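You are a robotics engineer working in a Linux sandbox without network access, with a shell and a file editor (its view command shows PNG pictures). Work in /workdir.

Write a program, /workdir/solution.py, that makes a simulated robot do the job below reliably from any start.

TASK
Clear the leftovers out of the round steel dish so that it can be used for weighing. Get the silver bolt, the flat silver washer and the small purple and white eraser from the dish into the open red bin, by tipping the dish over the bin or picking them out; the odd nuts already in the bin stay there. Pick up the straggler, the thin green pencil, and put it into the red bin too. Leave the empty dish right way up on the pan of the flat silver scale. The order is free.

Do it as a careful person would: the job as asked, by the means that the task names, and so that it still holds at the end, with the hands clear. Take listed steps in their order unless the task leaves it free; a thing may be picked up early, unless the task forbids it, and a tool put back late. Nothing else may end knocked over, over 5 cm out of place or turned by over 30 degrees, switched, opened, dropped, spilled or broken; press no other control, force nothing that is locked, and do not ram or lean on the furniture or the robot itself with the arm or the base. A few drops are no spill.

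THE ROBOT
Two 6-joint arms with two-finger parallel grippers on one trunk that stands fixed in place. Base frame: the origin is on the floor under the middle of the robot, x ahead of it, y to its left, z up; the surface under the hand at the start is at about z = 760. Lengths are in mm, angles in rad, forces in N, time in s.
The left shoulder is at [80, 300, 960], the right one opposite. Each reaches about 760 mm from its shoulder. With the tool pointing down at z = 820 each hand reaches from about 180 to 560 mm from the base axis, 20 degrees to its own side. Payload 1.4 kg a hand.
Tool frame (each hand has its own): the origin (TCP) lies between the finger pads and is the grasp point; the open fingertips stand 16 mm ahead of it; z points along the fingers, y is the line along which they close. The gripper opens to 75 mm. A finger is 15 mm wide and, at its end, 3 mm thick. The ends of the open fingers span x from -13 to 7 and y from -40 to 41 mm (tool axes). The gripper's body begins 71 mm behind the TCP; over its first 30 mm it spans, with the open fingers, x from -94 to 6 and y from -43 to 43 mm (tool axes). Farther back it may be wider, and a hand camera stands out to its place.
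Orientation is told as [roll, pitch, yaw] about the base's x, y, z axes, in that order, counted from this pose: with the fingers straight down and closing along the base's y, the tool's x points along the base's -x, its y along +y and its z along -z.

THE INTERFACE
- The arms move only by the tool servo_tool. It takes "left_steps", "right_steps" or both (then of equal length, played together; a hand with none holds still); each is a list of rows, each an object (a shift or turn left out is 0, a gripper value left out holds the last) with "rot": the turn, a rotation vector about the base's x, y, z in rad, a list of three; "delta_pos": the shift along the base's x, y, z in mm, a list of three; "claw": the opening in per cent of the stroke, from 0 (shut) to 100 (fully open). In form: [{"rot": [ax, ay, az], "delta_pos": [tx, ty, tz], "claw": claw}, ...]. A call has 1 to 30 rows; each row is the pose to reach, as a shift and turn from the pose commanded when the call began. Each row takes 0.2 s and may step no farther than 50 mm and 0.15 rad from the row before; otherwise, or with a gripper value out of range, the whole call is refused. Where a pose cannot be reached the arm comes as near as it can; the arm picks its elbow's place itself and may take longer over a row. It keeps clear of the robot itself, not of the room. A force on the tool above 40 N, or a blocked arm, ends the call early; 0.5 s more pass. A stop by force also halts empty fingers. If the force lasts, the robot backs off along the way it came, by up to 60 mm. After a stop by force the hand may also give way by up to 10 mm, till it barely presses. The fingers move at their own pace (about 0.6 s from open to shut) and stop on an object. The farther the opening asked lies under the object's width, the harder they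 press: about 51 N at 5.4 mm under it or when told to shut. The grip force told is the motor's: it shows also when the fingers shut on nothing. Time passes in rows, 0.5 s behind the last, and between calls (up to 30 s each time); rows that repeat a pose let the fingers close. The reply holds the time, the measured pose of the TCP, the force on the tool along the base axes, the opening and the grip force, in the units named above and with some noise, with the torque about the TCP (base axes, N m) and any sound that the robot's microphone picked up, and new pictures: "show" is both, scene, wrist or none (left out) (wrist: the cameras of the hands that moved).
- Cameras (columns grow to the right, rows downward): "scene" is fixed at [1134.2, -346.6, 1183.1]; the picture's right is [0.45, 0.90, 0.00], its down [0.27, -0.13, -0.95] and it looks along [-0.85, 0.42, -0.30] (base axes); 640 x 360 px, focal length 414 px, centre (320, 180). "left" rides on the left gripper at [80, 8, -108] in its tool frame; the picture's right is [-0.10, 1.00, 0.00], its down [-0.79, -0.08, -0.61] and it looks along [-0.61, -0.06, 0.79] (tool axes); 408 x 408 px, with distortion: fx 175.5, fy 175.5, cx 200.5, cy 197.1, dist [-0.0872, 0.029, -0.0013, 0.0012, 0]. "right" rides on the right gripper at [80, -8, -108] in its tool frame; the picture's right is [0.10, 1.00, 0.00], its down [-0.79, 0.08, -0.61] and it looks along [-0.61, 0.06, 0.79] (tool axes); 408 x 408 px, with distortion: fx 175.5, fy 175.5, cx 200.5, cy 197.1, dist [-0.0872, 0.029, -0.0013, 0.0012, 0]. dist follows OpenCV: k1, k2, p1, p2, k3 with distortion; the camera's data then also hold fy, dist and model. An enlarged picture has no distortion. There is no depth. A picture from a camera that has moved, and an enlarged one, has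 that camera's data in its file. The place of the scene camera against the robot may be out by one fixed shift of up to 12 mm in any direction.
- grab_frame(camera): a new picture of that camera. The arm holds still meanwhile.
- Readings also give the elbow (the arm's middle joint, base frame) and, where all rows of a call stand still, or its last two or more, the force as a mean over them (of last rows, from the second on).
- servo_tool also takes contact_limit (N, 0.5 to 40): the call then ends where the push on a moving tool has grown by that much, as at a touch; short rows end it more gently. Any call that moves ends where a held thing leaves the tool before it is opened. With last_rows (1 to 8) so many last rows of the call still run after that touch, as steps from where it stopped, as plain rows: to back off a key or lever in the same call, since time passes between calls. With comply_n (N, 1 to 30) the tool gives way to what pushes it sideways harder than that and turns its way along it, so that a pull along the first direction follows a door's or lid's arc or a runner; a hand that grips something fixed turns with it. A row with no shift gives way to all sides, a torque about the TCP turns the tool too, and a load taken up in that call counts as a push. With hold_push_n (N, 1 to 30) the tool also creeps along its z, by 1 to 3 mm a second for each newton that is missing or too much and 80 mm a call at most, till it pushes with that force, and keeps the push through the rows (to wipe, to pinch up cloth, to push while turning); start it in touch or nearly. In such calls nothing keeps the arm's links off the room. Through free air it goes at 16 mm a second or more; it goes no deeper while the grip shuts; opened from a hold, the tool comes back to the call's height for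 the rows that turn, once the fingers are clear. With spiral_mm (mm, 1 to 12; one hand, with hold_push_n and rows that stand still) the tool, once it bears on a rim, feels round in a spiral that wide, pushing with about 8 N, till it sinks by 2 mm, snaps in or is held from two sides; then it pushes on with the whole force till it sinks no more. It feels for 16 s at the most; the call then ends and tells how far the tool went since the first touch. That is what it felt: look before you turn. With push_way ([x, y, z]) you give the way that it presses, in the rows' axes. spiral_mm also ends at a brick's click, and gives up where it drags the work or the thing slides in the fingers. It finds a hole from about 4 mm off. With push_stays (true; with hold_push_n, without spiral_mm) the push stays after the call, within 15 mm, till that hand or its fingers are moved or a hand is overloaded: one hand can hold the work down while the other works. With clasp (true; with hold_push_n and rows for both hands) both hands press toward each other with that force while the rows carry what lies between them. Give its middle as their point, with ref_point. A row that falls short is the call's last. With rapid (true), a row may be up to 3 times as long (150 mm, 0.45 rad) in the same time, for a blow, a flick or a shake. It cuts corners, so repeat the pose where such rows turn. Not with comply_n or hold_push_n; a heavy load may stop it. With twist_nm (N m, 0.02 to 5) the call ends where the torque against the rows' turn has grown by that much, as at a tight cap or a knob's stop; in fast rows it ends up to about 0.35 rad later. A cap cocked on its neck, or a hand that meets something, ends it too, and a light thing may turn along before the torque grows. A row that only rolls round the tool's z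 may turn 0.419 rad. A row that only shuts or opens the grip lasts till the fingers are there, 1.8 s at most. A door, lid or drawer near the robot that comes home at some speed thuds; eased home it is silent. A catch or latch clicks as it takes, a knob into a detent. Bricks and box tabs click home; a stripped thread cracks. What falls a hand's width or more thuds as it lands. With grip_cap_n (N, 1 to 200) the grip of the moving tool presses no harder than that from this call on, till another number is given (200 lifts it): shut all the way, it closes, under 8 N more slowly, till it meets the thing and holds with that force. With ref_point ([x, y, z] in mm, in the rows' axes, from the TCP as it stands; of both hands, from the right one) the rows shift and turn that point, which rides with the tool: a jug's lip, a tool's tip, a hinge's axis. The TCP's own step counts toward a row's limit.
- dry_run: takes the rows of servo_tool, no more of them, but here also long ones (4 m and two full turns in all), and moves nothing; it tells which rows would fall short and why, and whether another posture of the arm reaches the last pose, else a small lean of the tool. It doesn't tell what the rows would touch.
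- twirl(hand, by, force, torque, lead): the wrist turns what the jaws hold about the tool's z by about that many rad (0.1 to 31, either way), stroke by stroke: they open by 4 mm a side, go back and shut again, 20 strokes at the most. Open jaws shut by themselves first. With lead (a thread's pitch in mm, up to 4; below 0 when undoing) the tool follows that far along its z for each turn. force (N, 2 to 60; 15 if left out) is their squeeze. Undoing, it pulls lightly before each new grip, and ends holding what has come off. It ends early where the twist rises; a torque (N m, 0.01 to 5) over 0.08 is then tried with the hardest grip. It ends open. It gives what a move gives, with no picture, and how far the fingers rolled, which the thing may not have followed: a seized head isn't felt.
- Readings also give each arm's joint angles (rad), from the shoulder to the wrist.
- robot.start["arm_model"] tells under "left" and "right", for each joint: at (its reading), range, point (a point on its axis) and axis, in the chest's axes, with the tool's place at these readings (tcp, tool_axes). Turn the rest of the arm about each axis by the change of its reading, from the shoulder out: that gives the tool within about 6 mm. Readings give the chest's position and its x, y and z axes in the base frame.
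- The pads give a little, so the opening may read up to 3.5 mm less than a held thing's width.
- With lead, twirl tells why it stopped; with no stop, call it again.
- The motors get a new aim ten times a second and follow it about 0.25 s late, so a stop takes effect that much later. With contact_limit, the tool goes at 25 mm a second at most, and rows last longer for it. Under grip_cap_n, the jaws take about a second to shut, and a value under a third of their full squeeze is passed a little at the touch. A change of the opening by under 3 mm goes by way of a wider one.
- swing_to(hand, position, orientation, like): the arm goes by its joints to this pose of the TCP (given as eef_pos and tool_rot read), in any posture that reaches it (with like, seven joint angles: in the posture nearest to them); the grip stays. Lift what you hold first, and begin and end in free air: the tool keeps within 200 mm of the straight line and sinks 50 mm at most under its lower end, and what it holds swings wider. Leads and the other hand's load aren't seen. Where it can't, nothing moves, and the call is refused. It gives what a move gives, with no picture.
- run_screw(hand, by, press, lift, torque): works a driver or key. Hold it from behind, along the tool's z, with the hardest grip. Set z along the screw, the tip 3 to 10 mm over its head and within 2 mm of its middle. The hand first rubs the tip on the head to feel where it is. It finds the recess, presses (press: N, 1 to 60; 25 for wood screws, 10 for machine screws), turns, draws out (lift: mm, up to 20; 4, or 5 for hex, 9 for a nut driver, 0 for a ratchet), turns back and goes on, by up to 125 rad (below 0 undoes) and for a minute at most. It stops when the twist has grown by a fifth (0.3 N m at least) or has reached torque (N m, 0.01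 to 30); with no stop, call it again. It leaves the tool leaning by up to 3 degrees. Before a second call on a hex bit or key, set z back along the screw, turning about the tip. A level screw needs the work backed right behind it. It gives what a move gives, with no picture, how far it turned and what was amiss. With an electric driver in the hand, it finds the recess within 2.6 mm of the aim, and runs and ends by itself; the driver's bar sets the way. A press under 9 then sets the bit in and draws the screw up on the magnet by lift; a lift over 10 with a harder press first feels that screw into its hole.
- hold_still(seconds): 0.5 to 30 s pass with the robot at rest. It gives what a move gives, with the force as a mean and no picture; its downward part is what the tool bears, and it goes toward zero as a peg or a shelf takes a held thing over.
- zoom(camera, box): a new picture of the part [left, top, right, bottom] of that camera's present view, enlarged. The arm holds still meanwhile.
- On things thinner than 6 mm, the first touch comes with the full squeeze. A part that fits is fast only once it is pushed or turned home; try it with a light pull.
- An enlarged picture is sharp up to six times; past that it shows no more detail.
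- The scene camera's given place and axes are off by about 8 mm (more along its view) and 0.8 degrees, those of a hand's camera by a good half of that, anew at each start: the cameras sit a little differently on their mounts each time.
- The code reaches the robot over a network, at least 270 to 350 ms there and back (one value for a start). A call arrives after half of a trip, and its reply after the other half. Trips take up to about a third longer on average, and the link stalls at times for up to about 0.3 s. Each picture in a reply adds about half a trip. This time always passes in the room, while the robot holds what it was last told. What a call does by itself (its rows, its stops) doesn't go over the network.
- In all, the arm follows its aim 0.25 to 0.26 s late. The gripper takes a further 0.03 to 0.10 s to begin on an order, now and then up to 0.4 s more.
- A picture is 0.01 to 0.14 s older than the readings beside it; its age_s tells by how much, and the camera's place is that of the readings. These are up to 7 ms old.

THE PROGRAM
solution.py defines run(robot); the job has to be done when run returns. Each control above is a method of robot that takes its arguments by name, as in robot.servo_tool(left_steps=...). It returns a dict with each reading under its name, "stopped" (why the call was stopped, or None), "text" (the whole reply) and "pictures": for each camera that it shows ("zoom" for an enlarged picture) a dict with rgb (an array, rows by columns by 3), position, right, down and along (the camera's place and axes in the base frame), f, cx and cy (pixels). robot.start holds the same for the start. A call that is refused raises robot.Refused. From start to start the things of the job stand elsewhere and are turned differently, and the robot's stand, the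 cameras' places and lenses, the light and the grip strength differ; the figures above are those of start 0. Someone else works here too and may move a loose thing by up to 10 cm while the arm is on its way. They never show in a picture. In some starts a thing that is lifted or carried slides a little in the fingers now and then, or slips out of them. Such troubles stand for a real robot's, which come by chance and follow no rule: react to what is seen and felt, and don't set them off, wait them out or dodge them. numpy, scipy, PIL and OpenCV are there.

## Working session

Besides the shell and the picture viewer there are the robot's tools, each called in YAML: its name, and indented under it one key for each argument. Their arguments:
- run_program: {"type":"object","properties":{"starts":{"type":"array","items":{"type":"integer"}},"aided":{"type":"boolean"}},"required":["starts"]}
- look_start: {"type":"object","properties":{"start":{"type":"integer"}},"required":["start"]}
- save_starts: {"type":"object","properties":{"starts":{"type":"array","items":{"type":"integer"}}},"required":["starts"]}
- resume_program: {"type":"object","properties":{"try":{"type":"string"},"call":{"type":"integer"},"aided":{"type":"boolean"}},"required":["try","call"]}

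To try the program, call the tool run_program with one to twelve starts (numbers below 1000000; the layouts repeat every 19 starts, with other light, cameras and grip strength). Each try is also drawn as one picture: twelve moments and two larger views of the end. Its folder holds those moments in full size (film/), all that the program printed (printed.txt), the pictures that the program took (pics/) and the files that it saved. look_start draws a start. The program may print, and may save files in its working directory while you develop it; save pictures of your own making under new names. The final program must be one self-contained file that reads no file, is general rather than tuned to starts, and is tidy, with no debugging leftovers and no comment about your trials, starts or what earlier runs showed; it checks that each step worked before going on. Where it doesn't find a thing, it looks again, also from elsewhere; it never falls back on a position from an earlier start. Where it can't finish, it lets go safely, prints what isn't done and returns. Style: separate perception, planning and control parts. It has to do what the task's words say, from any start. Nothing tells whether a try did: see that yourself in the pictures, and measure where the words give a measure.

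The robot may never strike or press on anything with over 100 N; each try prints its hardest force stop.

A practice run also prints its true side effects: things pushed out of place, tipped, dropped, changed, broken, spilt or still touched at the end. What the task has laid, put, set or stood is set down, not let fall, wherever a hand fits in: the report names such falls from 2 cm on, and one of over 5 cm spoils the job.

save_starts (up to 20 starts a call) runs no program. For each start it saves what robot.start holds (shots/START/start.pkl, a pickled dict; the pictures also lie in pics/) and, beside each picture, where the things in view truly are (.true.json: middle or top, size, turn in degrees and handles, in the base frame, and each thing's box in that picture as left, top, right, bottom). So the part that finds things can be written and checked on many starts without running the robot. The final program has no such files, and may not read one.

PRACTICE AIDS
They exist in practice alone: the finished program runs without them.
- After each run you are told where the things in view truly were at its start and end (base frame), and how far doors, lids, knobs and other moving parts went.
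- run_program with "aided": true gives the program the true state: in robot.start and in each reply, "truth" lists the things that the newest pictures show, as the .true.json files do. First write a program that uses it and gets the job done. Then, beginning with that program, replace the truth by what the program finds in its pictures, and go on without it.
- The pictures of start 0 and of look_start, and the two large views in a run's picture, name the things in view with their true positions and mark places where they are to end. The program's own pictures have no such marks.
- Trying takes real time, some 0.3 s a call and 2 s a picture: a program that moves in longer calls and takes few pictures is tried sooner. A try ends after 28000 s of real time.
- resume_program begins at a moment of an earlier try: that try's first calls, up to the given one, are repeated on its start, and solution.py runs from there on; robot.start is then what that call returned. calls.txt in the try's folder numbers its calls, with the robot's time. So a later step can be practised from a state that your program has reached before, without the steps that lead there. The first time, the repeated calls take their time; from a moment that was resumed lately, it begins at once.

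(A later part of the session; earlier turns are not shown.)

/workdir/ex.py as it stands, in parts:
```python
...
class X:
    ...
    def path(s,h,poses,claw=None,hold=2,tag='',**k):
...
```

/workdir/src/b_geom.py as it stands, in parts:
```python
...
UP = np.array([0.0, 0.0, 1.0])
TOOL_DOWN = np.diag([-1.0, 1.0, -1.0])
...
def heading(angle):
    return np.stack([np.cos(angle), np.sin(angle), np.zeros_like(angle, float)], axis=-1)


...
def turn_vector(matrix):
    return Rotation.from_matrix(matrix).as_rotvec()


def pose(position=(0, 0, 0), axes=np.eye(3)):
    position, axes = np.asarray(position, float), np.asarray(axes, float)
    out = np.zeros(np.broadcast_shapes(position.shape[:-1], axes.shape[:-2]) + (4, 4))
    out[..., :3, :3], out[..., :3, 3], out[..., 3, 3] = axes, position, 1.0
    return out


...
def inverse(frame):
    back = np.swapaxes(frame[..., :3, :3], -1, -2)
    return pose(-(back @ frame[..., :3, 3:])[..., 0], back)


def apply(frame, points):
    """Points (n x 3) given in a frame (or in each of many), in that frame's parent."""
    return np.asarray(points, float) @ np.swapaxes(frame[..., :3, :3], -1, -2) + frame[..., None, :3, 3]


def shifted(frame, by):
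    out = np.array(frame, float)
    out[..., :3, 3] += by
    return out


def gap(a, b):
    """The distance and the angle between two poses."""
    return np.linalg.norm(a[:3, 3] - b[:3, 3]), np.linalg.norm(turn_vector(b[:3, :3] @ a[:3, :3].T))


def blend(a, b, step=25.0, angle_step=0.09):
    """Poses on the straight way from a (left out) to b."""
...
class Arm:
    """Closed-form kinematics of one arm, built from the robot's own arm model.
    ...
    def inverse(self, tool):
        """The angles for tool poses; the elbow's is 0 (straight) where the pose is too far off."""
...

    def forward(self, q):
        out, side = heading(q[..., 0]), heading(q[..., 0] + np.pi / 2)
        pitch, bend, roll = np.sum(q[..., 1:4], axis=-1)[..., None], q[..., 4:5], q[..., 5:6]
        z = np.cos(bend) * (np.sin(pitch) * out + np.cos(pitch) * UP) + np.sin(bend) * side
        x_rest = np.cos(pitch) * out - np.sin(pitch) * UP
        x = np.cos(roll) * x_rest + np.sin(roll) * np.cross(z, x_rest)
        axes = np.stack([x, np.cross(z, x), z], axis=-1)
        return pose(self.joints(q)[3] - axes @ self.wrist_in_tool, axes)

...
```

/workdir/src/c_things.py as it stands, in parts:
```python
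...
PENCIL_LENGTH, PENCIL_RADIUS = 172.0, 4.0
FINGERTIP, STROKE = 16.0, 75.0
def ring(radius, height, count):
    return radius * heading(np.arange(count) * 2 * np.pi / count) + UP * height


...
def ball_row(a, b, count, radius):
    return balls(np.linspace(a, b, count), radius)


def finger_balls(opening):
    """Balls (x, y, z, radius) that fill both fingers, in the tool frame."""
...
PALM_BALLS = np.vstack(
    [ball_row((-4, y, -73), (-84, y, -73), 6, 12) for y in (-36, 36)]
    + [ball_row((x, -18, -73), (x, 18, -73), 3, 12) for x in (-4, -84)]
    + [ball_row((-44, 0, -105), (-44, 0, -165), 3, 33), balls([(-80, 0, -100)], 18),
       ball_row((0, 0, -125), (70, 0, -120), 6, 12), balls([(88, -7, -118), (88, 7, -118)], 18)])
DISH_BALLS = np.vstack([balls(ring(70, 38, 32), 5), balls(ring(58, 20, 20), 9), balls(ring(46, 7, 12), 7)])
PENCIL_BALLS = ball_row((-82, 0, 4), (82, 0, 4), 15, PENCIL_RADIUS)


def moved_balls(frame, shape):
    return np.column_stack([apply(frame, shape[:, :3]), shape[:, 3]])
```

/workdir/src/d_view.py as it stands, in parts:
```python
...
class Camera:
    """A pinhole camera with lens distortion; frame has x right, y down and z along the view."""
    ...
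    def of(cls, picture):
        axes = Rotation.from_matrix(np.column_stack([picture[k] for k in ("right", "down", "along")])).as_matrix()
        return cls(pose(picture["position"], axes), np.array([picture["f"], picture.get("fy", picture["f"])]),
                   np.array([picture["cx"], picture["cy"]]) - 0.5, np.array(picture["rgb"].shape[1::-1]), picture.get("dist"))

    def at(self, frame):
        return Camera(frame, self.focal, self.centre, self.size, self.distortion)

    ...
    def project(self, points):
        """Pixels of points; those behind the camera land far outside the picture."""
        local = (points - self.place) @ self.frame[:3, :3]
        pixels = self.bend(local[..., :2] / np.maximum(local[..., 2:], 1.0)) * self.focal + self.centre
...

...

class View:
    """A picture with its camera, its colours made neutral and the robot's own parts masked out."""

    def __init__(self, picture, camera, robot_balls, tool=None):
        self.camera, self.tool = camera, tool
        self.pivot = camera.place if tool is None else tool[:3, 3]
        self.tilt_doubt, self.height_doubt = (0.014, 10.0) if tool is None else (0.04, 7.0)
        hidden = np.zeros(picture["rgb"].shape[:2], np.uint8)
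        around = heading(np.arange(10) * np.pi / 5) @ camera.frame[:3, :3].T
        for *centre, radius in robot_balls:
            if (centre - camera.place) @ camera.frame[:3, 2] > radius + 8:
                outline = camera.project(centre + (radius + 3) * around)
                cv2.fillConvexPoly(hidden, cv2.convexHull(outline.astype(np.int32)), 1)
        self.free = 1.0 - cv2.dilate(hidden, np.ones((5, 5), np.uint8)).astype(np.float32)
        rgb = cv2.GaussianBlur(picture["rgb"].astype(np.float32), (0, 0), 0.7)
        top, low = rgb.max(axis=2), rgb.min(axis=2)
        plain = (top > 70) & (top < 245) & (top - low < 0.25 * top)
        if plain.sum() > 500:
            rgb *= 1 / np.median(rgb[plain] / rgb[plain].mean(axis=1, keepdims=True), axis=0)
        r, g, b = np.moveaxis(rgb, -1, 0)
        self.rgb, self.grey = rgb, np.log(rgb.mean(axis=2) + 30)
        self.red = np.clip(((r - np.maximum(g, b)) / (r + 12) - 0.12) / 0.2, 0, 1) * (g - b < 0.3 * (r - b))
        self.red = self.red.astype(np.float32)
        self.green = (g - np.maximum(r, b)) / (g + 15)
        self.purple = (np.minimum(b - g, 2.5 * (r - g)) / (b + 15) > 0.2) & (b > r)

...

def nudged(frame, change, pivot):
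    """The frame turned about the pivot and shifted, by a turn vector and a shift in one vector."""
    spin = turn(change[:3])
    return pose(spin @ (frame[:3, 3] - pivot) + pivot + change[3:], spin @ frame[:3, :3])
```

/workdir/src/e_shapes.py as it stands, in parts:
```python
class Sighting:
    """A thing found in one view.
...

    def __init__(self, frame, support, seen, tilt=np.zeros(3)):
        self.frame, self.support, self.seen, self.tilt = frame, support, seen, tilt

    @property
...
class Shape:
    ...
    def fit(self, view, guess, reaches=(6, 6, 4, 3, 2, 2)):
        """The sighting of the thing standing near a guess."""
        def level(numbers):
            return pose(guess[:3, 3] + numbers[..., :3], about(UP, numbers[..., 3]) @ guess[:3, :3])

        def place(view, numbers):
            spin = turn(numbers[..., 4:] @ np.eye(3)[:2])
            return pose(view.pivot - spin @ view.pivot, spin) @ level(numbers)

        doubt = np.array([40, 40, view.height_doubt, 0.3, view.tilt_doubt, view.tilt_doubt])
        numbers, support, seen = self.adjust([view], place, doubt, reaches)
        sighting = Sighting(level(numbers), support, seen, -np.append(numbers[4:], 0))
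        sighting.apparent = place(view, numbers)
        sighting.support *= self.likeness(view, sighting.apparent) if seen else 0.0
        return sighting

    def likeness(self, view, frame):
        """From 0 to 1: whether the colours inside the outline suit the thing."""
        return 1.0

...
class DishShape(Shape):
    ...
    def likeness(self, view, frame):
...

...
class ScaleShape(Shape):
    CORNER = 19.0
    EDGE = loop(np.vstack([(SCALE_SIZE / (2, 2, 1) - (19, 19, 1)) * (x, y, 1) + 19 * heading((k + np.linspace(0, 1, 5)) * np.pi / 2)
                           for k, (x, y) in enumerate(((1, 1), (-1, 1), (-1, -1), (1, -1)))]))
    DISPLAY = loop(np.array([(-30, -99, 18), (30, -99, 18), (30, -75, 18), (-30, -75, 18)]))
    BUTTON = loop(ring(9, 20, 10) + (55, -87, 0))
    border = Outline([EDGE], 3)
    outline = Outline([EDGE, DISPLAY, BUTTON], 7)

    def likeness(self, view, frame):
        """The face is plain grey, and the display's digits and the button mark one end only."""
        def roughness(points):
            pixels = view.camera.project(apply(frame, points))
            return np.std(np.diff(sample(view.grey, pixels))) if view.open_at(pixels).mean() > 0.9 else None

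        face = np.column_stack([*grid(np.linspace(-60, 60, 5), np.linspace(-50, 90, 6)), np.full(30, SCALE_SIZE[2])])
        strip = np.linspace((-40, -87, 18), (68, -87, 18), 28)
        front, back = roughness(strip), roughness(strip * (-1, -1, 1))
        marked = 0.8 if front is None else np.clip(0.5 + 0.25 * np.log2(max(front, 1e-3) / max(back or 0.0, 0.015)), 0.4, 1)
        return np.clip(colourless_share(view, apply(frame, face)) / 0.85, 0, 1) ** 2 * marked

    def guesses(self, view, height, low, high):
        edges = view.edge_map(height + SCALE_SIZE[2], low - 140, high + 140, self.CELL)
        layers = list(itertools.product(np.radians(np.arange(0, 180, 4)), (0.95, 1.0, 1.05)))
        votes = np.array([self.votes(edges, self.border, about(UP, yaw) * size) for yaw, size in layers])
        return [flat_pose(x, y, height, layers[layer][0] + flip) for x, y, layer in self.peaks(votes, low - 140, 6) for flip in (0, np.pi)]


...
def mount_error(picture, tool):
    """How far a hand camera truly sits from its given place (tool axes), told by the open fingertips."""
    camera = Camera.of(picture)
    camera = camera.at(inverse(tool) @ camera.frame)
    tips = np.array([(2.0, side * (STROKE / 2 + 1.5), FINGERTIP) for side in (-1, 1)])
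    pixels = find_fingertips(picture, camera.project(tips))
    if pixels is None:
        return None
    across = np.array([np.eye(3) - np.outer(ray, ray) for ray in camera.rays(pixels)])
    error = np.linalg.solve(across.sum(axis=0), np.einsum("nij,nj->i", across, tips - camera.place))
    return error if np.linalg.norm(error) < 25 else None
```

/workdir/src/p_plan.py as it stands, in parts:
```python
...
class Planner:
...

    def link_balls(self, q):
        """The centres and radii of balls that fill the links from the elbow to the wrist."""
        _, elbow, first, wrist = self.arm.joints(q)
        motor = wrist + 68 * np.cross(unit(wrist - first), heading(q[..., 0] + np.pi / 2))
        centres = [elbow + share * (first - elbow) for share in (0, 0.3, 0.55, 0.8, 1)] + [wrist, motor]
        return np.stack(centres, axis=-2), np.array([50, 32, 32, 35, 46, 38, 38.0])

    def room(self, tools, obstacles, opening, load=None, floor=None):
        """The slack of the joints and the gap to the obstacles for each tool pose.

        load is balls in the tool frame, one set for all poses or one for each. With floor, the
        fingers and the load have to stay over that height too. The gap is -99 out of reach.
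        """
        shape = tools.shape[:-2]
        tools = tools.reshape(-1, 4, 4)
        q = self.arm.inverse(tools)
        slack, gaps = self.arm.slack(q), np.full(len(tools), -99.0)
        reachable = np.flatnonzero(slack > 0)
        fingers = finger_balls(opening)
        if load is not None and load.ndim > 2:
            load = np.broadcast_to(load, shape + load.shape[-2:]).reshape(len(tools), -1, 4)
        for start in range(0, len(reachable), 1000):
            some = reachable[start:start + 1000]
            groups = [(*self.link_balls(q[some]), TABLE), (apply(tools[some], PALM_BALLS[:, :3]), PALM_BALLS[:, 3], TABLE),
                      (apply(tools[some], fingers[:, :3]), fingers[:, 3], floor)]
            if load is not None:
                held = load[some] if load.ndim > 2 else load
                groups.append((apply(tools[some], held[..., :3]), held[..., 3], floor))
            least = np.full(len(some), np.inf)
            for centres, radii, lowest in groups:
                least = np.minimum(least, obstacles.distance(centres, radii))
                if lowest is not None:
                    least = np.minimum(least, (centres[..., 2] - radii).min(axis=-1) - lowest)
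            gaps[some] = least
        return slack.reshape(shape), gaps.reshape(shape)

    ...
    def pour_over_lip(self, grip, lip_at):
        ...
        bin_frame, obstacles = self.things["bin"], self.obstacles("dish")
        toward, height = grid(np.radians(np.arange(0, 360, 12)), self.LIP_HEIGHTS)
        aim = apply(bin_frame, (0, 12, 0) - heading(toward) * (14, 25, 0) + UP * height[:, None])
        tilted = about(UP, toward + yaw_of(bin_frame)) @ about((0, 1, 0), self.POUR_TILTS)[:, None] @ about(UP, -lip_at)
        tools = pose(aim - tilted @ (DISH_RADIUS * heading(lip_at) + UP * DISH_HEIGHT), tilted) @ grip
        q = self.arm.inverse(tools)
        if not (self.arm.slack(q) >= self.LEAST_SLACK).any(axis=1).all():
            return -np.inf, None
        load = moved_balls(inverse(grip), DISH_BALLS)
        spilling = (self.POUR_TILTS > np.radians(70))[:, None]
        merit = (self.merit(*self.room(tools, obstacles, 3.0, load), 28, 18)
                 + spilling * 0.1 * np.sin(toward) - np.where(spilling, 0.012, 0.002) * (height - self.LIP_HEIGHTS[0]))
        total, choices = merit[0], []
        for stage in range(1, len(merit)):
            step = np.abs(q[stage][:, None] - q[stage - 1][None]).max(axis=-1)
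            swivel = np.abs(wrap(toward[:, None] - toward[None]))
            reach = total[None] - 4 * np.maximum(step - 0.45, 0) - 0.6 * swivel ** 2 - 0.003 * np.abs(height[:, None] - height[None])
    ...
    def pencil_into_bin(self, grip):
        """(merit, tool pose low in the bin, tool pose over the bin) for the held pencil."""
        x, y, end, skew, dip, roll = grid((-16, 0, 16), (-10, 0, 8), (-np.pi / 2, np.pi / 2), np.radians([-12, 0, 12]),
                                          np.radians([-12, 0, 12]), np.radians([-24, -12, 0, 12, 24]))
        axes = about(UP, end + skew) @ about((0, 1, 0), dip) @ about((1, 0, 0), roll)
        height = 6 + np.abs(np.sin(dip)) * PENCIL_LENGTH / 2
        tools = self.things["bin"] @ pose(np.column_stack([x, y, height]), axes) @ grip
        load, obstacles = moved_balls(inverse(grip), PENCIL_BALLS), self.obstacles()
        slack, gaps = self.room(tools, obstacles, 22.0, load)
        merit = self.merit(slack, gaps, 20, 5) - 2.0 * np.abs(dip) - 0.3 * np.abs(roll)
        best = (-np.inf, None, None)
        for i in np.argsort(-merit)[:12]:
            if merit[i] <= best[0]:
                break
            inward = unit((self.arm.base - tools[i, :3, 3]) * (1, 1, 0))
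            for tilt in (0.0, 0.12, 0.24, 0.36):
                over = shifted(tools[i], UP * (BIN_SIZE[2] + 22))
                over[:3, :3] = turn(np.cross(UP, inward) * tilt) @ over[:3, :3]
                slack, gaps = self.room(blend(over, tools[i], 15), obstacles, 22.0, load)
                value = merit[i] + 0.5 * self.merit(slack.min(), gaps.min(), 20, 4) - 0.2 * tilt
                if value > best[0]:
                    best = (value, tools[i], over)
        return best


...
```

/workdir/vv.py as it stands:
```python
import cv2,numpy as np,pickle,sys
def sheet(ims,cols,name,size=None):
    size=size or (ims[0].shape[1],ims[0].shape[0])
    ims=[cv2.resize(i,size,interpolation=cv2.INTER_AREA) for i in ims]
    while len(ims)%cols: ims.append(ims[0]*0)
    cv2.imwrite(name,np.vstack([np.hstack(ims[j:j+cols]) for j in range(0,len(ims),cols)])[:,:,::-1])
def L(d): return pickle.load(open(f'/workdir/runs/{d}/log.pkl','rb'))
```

View /workdir/v/a.png

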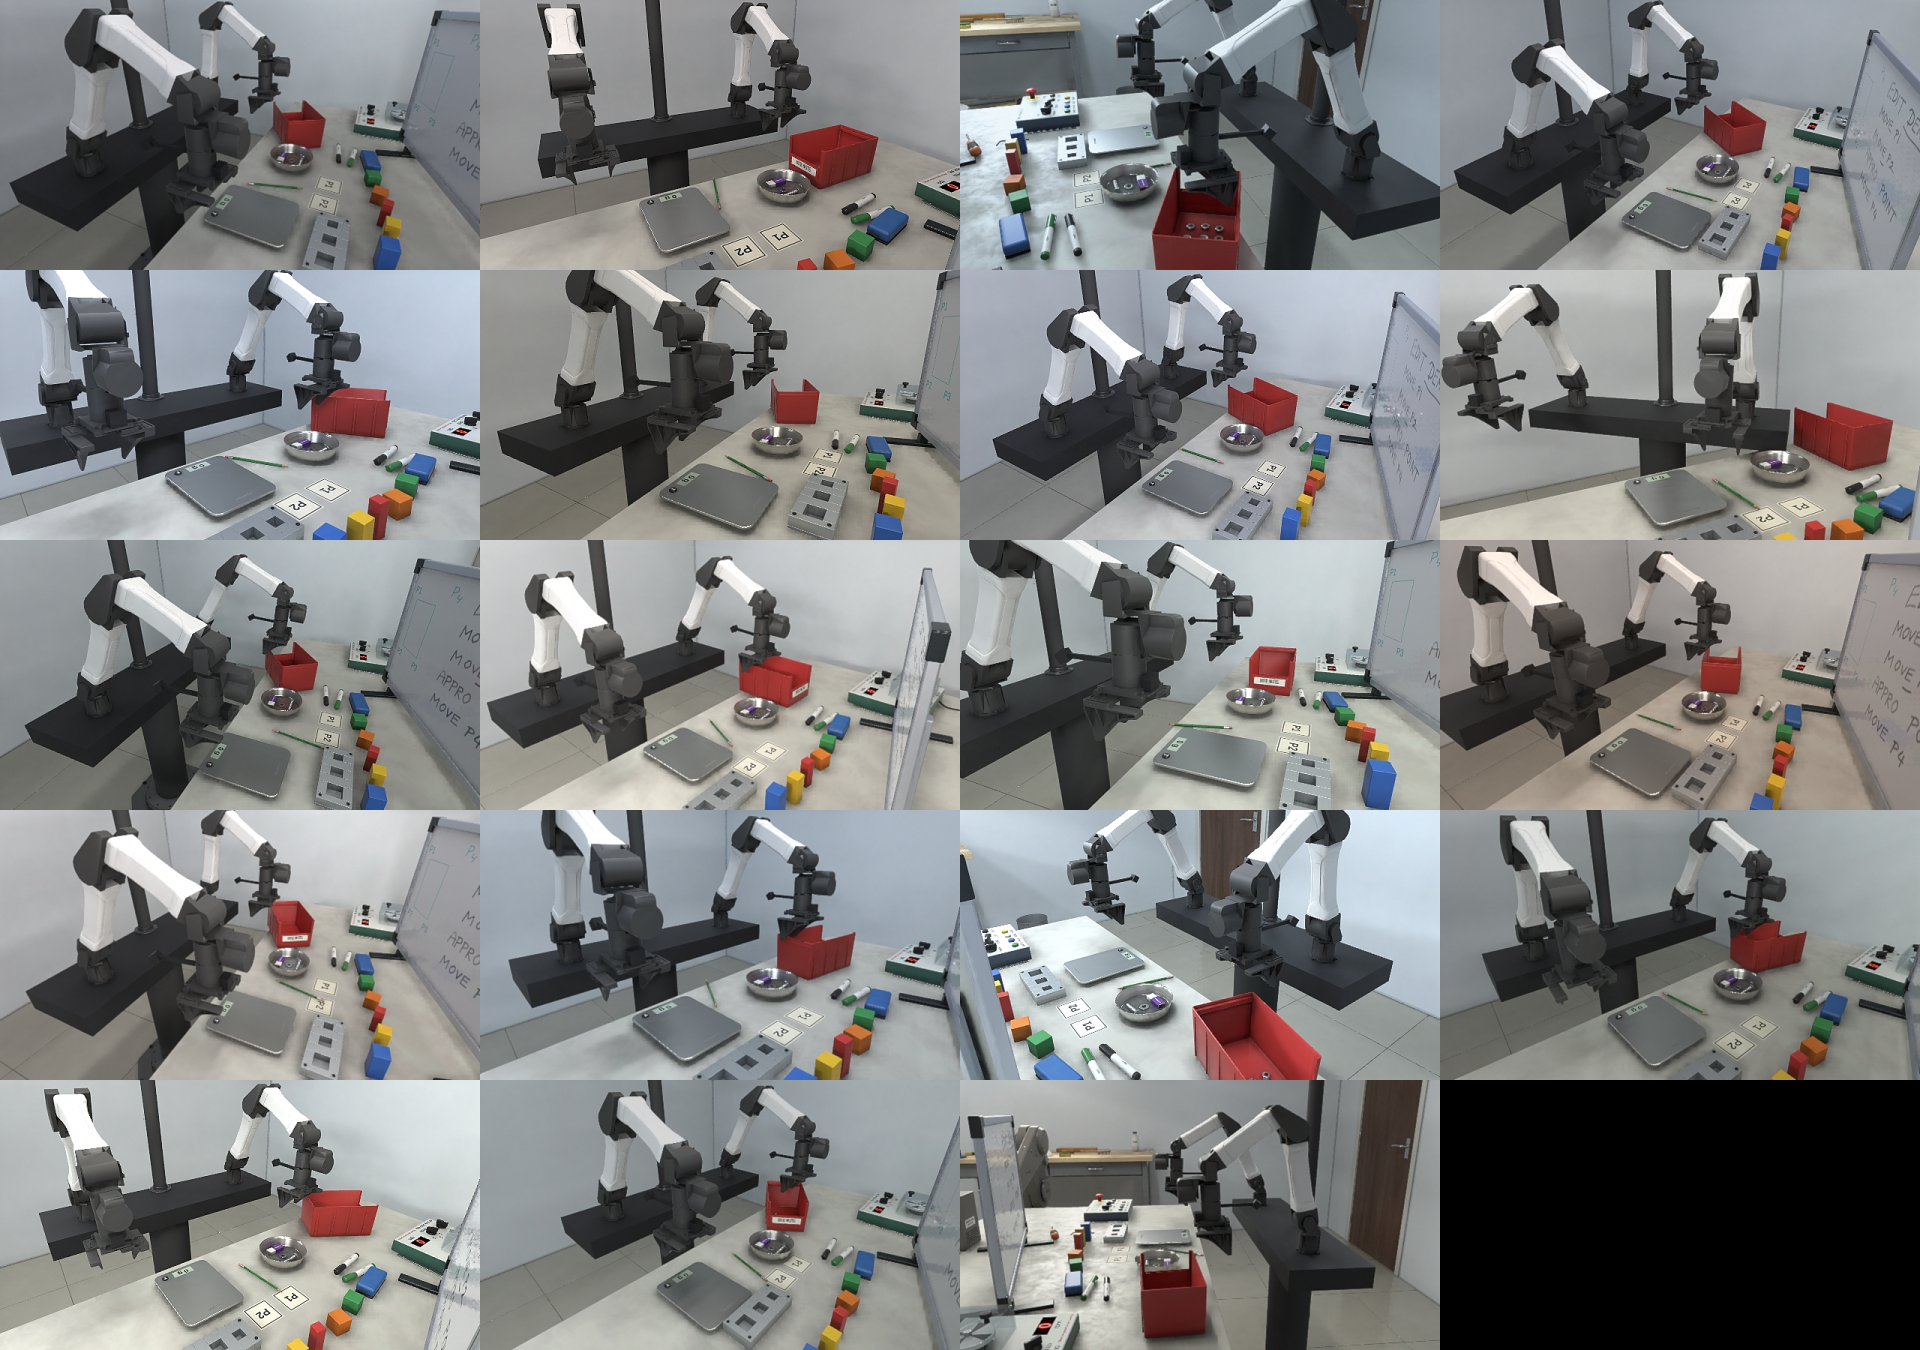

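```bash
cd /workdir && python - <<'E'
import re
s=open('src/d_view.py').read()
s=s.replace('''class View:
    """A picture with its camera, its colours made neutral and the robot's own parts masked out."""
''','''def free_mask(camera, solid_balls):
    """1 at the pixels where none of the balls is in the way, else 0."""
    hidden = np.zeros(camera.size[::-1], np.uint8)
    around = heading(np.arange(10) * np.pi / 5) @ camera.frame[:3, :3].T
    for *centre, radius in solid_balls:
        if (centre - camera.place) @ camera.frame[:3, 2] > radius + 8:
            outline = camera.project(centre + (radius + 3) * around)
            cv2.fillConvexPoly(hidden, cv2.convexHull(outline.astype(np.int32)), 1)
    return 1.0 - cv2.dilate(hidden, np.ones((5, 5), np.uint8)).astype(np.float32)


class View:
    """A picture with its camera, its colours made neutral and the robot's own parts masked out."""
''')
a=s.index('        hidden = np.zeros(picture["rgb"]'); b=s.index('        rgb = cv2.GaussianBlur(picture')
s=s[:a]+'        self.free = free_mask(camera, robot_balls)\n'+s[b:]
a=s.index('def nudged(')
s=s[:a]
open('src/d_view.py','w').write(s)
s=open('src/e_shapes.py').read()
s=s.replace('tips = np.array([(2.0, side * (STROKE / 2 + 1.5), FINGERTIP) for side in (-1, 1)])','tips = np.array([(8.0, side * (STROKE / 2 + 1.5), FINGERTIP - 2) for side in (-1, 1)])')
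s=s.replace('    CORNER = 19.0\n','')
s=s.replace('''    def __init__(self, frame, support, seen, tilt=np.zeros(3)):
        self.frame, self.support, self.seen, self.tilt = frame, support, seen, tilt
''','''    def __init__(self, frame, support, seen, tilt=(0.0, 0.0, 0.0)):
        self.frame, self.support, self.seen, self.tilt = frame, support, seen, np.array(tilt)
''')
s=s.replace('''        sighting = Sighting(level(numbers), support, seen, -np.append(numbers[4:], 0))
        sighting.apparent = place(view, numbers)
        sighting.support *= self.likeness(view, sighting.apparent) if seen else 0.0
        return sighting
''','''        likeness = self.likeness(view, place(view, numbers)) if seen else 0.0
        return Sighting(level(numbers), support * likeness, seen, -np.append(numbers[4:], 0))
''')
open('src/e_shapes.py','w').write(s)
E
cat > src/f_eyes.py <<'E'


class Eyes:
    """Turns the robot's pictures into views, and learns how the hand cameras sit on their mounts."""

    def __init__(self, link, hands):
        self.link, self.hands = link, hands
        self.mount_errors = {side: [] for side in HANDS}
        self.given = {}
        for side, hand in hands.items():
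            picture = link.reading["pictures"][side]
            camera = Camera.of(picture)
            self.given[side] = camera.at(inverse(hand.tool) @ camera.frame)
            self.learn_mount(hand, picture)

    def learn_mount(self, hand, picture):
        error = mount_error(picture, hand.tool) if hand.width > STROKE - 1 else None
        if error is not None:
            self.mount_errors[hand.side].append(error)

    def mount_shift(self, side):
        return np.median(self.mount_errors[side] or [np.zeros(3)], axis=0)

    def hand_camera(self, side):
        """A hand's camera in its tool frame."""
        return self.given[side].at(shifted(self.given[side].frame, self.mount_shift(side)))

    def view_of(self, name, picture, with_load=True):
        hand, camera = self.hands.get(name), Camera.of(picture)
        solids = [other.balls() for other in self.hands.values() if other is not hand]
        if hand is None:
            return View(picture, camera, np.vstack(solids))
        solids.append(moved_balls(hand.tool, hand.balls_in_view(with_load)))
        camera = camera.at(shifted(camera.frame, hand.tool[:3, :3] @ self.mount_shift(name)))
        return View(picture, camera, np.vstack(solids), hand.tool)

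    def view(self, name, with_load=True):
        """A new view from the camera of that name."""
        picture = self.link.call("grab_frame", camera=name)["pictures"][name]
        if name in self.hands:
            self.learn_mount(self.hands[name], picture)
        return self.view_of(name, picture, with_load)
E
cat > src/r_control.py <<'E'


# ======================================================================================
# Control
# ======================================================================================

class Setback(Exception):
    """A step did not work out; the job goes on from what is seen next."""


class Link:
    """The way to the robot; keeps the latest readings."""

    def __init__(self, robot):
        self.robot, self.reading = robot, robot.start

    def call(self, control, **arguments):
        try:
            self.reading = {**self.reading, **getattr(self.robot, control)(**arguments)}
        except self.robot.Refused as refusal:
            raise Setback(f"{control} was refused: {refusal}") from refusal
        return self.reading


class Load:
    """A held thing: its name, the tool's pose in its frame, and the opening that it was gripped with."""

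    def __init__(self, name, grip, width):
        self.name, self.grip, self.width = name, grip, width

    @property
    def balls(self):
        return moved_balls(inverse(self.grip), THING_BALLS[self.name])


class Hand:
    """Moves one soft arm. Its aim leads the wanted pose by the joints' friction and the load's sag.

    In free air the aim is reckoned anew from the readings after each call, so that what is left
    of the error is made good by the next one. While the tool touches something, it is carried on.
    """

    FRICTION = np.radians([0.15, 0.45, 0.28, 0.2, 0.28, 0.22])
    STIFFNESS = np.array([80.0, 80.0, 80.0, 10.0, 10.0, 10.0]) * 1000
    MOST_ROWS = 30

    def __init__(self, link, side):
        self.link, self.side = link, side
        self.arm = Arm(link.reading["arm_model"][side], np.array(link.reading["chest position"]))
        self.aim, self.wanted, self.drift = self.tool, self.angles, np.zeros(6)
        self.load, self.bearing, self.touching = None, False, False

    @property
    def tool(self):
        axes = Rotation.from_euler("xyz", self.link.reading[self.side + "_tool_rot"]).as_matrix() @ TOOL_DOWN
        return pose(self.link.reading[self.side + "_eef_pos"], axes)

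    @property
    def angles(self):
        return self.arm.inverse(self.tool)

    @property
    def width(self):
        return self.link.reading[self.side + "_grip_width"]

    def balls_in_view(self, with_load=True):
        """Balls, in the tool frame, for all that hides a part of this hand's own picture."""
        load = [self.load.balls] if self.load and with_load else []
        return np.vstack([finger_balls(self.width), PALM_BALLS, *load])

    def balls(self):
        """Balls, in the base frame, that fill the forearm, the hand and its load."""
        shape = np.vstack([self.balls_in_view(), CAMERA_BALLS])
        return np.vstack([moved_balls(self.tool, shape), np.column_stack(self.arm.link_balls(self.angles))])

    def aim_for(self, q):
        lead = self.FRICTION * self.drift
        if self.load and self.bearing:
            weight, centre = THING_WEIGHTS[self.load.name], inverse(self.load.grip)[None, :3, 3]
            heights = apply(self.arm.forward(q + 1e-4 * np.eye(7, 6)), centre)[:, 0, 2]
            lead = lead * (1 + 0.18 * weight) + weight * (heights[:6] - heights[6]) / 1e-4 / self.STIFFNESS
        return self.arm.forward(np.clip(q + lead, self.arm.limits[:, 0] + 0.01, self.arm.limits[:, 1] - 0.01))

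    def play(self, aims, opening):
        """Sends aims to the robot, in as few calls as its limits allow."""
        aims = np.vstack([blend(a, b, 45, 0.14) for a, b in zip([self.aim] + aims[:-1], aims)])
        for first in range(0, len(aims), self.MOST_ROWS):
            part = aims[first:first + self.MOST_ROWS]
            rows = [{"delta_pos": (aim[:3, 3] - self.aim[:3, 3]).tolist(),
                     "rot": turn_vector(aim[:3, :3] @ self.aim[:3, :3].T).tolist()} for aim in part]
            if opening is not None:
                rows = [{**row, "claw": 100 * opening / STROKE} for row in rows]
            stopped = self.link.call("servo_tool", **{self.side + "_steps": rows})["stopped"]
            self.aim = part[-1]
            if stopped:
                self.aim, self.touching = self.aim_for(self.angles), False
                raise Setback(f"the {self.side} arm was stopped: {stopped}")

    def follow(self, tools, opening=None, touching=False, rows=24):
        """Moves along tool poses, and corrects the aim after so many rows each time."""
        for part in np.array_split(self.arm.inverse(np.asarray(tools)), -(-len(tools) // rows)):
            aims, before = [], self.wanted if self.touching else self.angles
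            for q in part:
                self.drift, before = np.clip(self.drift + (q - before) / 0.004, -1, 1), q
                aims.append(self.aim_for(q))
            self.play(aims + aims[-1:], opening)
            self.wanted, self.touching = part[-1], touching
            if not touching:
                self.aim = self.aim_for(self.angles)
                distance, angle = gap(self.tool, self.arm.forward(self.wanted))
                if distance > 35 or angle > 0.2:
                    raise Setback(f"the {self.side} arm fell short")

    def slide(self, goal, step=15.0, **how):
        """Moves straight to a pose."""
        self.follow(blend(self.tool, goal, step), **how)

    def settle(self, goal, within=2.0):
        for _ in range(3):
            if gap(self.tool, goal)[0] > within:
                self.slide(goal)

    def set_opening(self, opening):
        self.play([self.aim] * 5, opening)

    def touch_down(self, goal, deepest=30.0):
        """Sinks until the tool lags behind; gives how far over goal it met something, or None."""
        for depth in np.arange(10.0, deepest + 1, 10.0):
            start = self.arm.forward(self.wanted) if self.touching else self.tool
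            self.follow(blend(start, shifted(goal, -UP * depth), 5.0), touching=True)
            if self.tool[2, 3] - (goal[2, 3] - depth) > 6.0:
                return self.tool[2, 3] - goal[2, 3]
        return None

    def ease(self):
        """Stops pressing: aims at where the tool is, and leaves a load's weight to what it stands on."""
        self.bearing = False
        self.drift = np.zeros(6)
        self.wanted = self.angles
        self.follow([self.tool] * 2, touching=True)

    def release(self, opening):
        self.ease()
        self.load = None
        self.set_opening(opening)
E
python - <<'E'
s=open('/workdir/src/c_things.py').read()
s=s.replace('''    + [ball_row((-44, 0, -105), (-44, 0, -165), 3, 33), balls([(-80, 0, -100)], 18),
       ball_row((0, 0, -125), (70, 0, -120), 6, 12), balls([(88, -7, -118), (88, 7, -118)], 18)])
DISH_BALLS = np.vstack([balls(ring(70, 38, 32), 5), balls(ring(58, 20, 20), 9), balls(ring(46, 7, 12), 7)])
PENCIL_BALLS = ball_row((-82, 0, 4), (82, 0, 4), 15, PENCIL_RADIUS)
''','''    + [ball_row((-44, 0, -105), (-44, 0, -165), 3, 33), balls([(-80, 0, -100)], 18)])
CAMERA_BALLS = np.vstack([ball_row((0, 0, -125), (70, 0, -120), 6, 12), balls([(88, -7, -118), (88, 7, -118)], 18)])
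BODY_BALLS = np.vstack([PALM_BALLS, CAMERA_BALLS])
THING_BALLS = {
    "dish": np.vstack([balls(ring(70, 38, 32), 5), balls(ring(58, 20, 20), 9), balls(ring(46, 7, 12), 7), balls(ring(22, 9, 5), 9)]),
    "pencil": ball_row((-82, 0, 4), (82, 0, 4), 22, PENCIL_RADIUS)}
THING_WEIGHTS = {"dish": 3.0, "pencil": 0.05}
''')
open('/workdir/src/c_things.py','w').write(s)
s=open('/workdir/src/p_plan.py').read()
a=s.index('    def link_balls(self, q):'); b=s.index('    def room(self')
lb=s[a:b]; s=s[:a]+s[b:]
s=s.replace('self.link_balls(','self.arm.link_balls(').replace('PALM_BALLS','BODY_BALLS').replace('DISH_BALLS','THING_BALLS["dish"]').replace('PENCIL_BALLS','THING_BALLS["pencil"]')
open('/workdir/src/p_plan.py','w').write(s)
s=open('/workdir/src/b_geom.py').read()
s=s.replace('    def forward(self, q):',lb.replace('self.arm.joints','self.joints')+'    def forward(self, q):')
open('/workdir/src/b_geom.py','w').write(s)
E
python - <<'E'
import sys; sys.path.insert(0,'/workdir')
from vv import *
l=L('005_start0'); ims=[r['pictures']['left']['rgb'] for n,k,r in l[1:] if 'left' in r['pictures']]
print(len(ims)); sheet([ims[i][:300] for i in (0,1,2,3,4,6,8,12,13,15,18,19)],4,'v/a.png')
E
```

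```text
20
```

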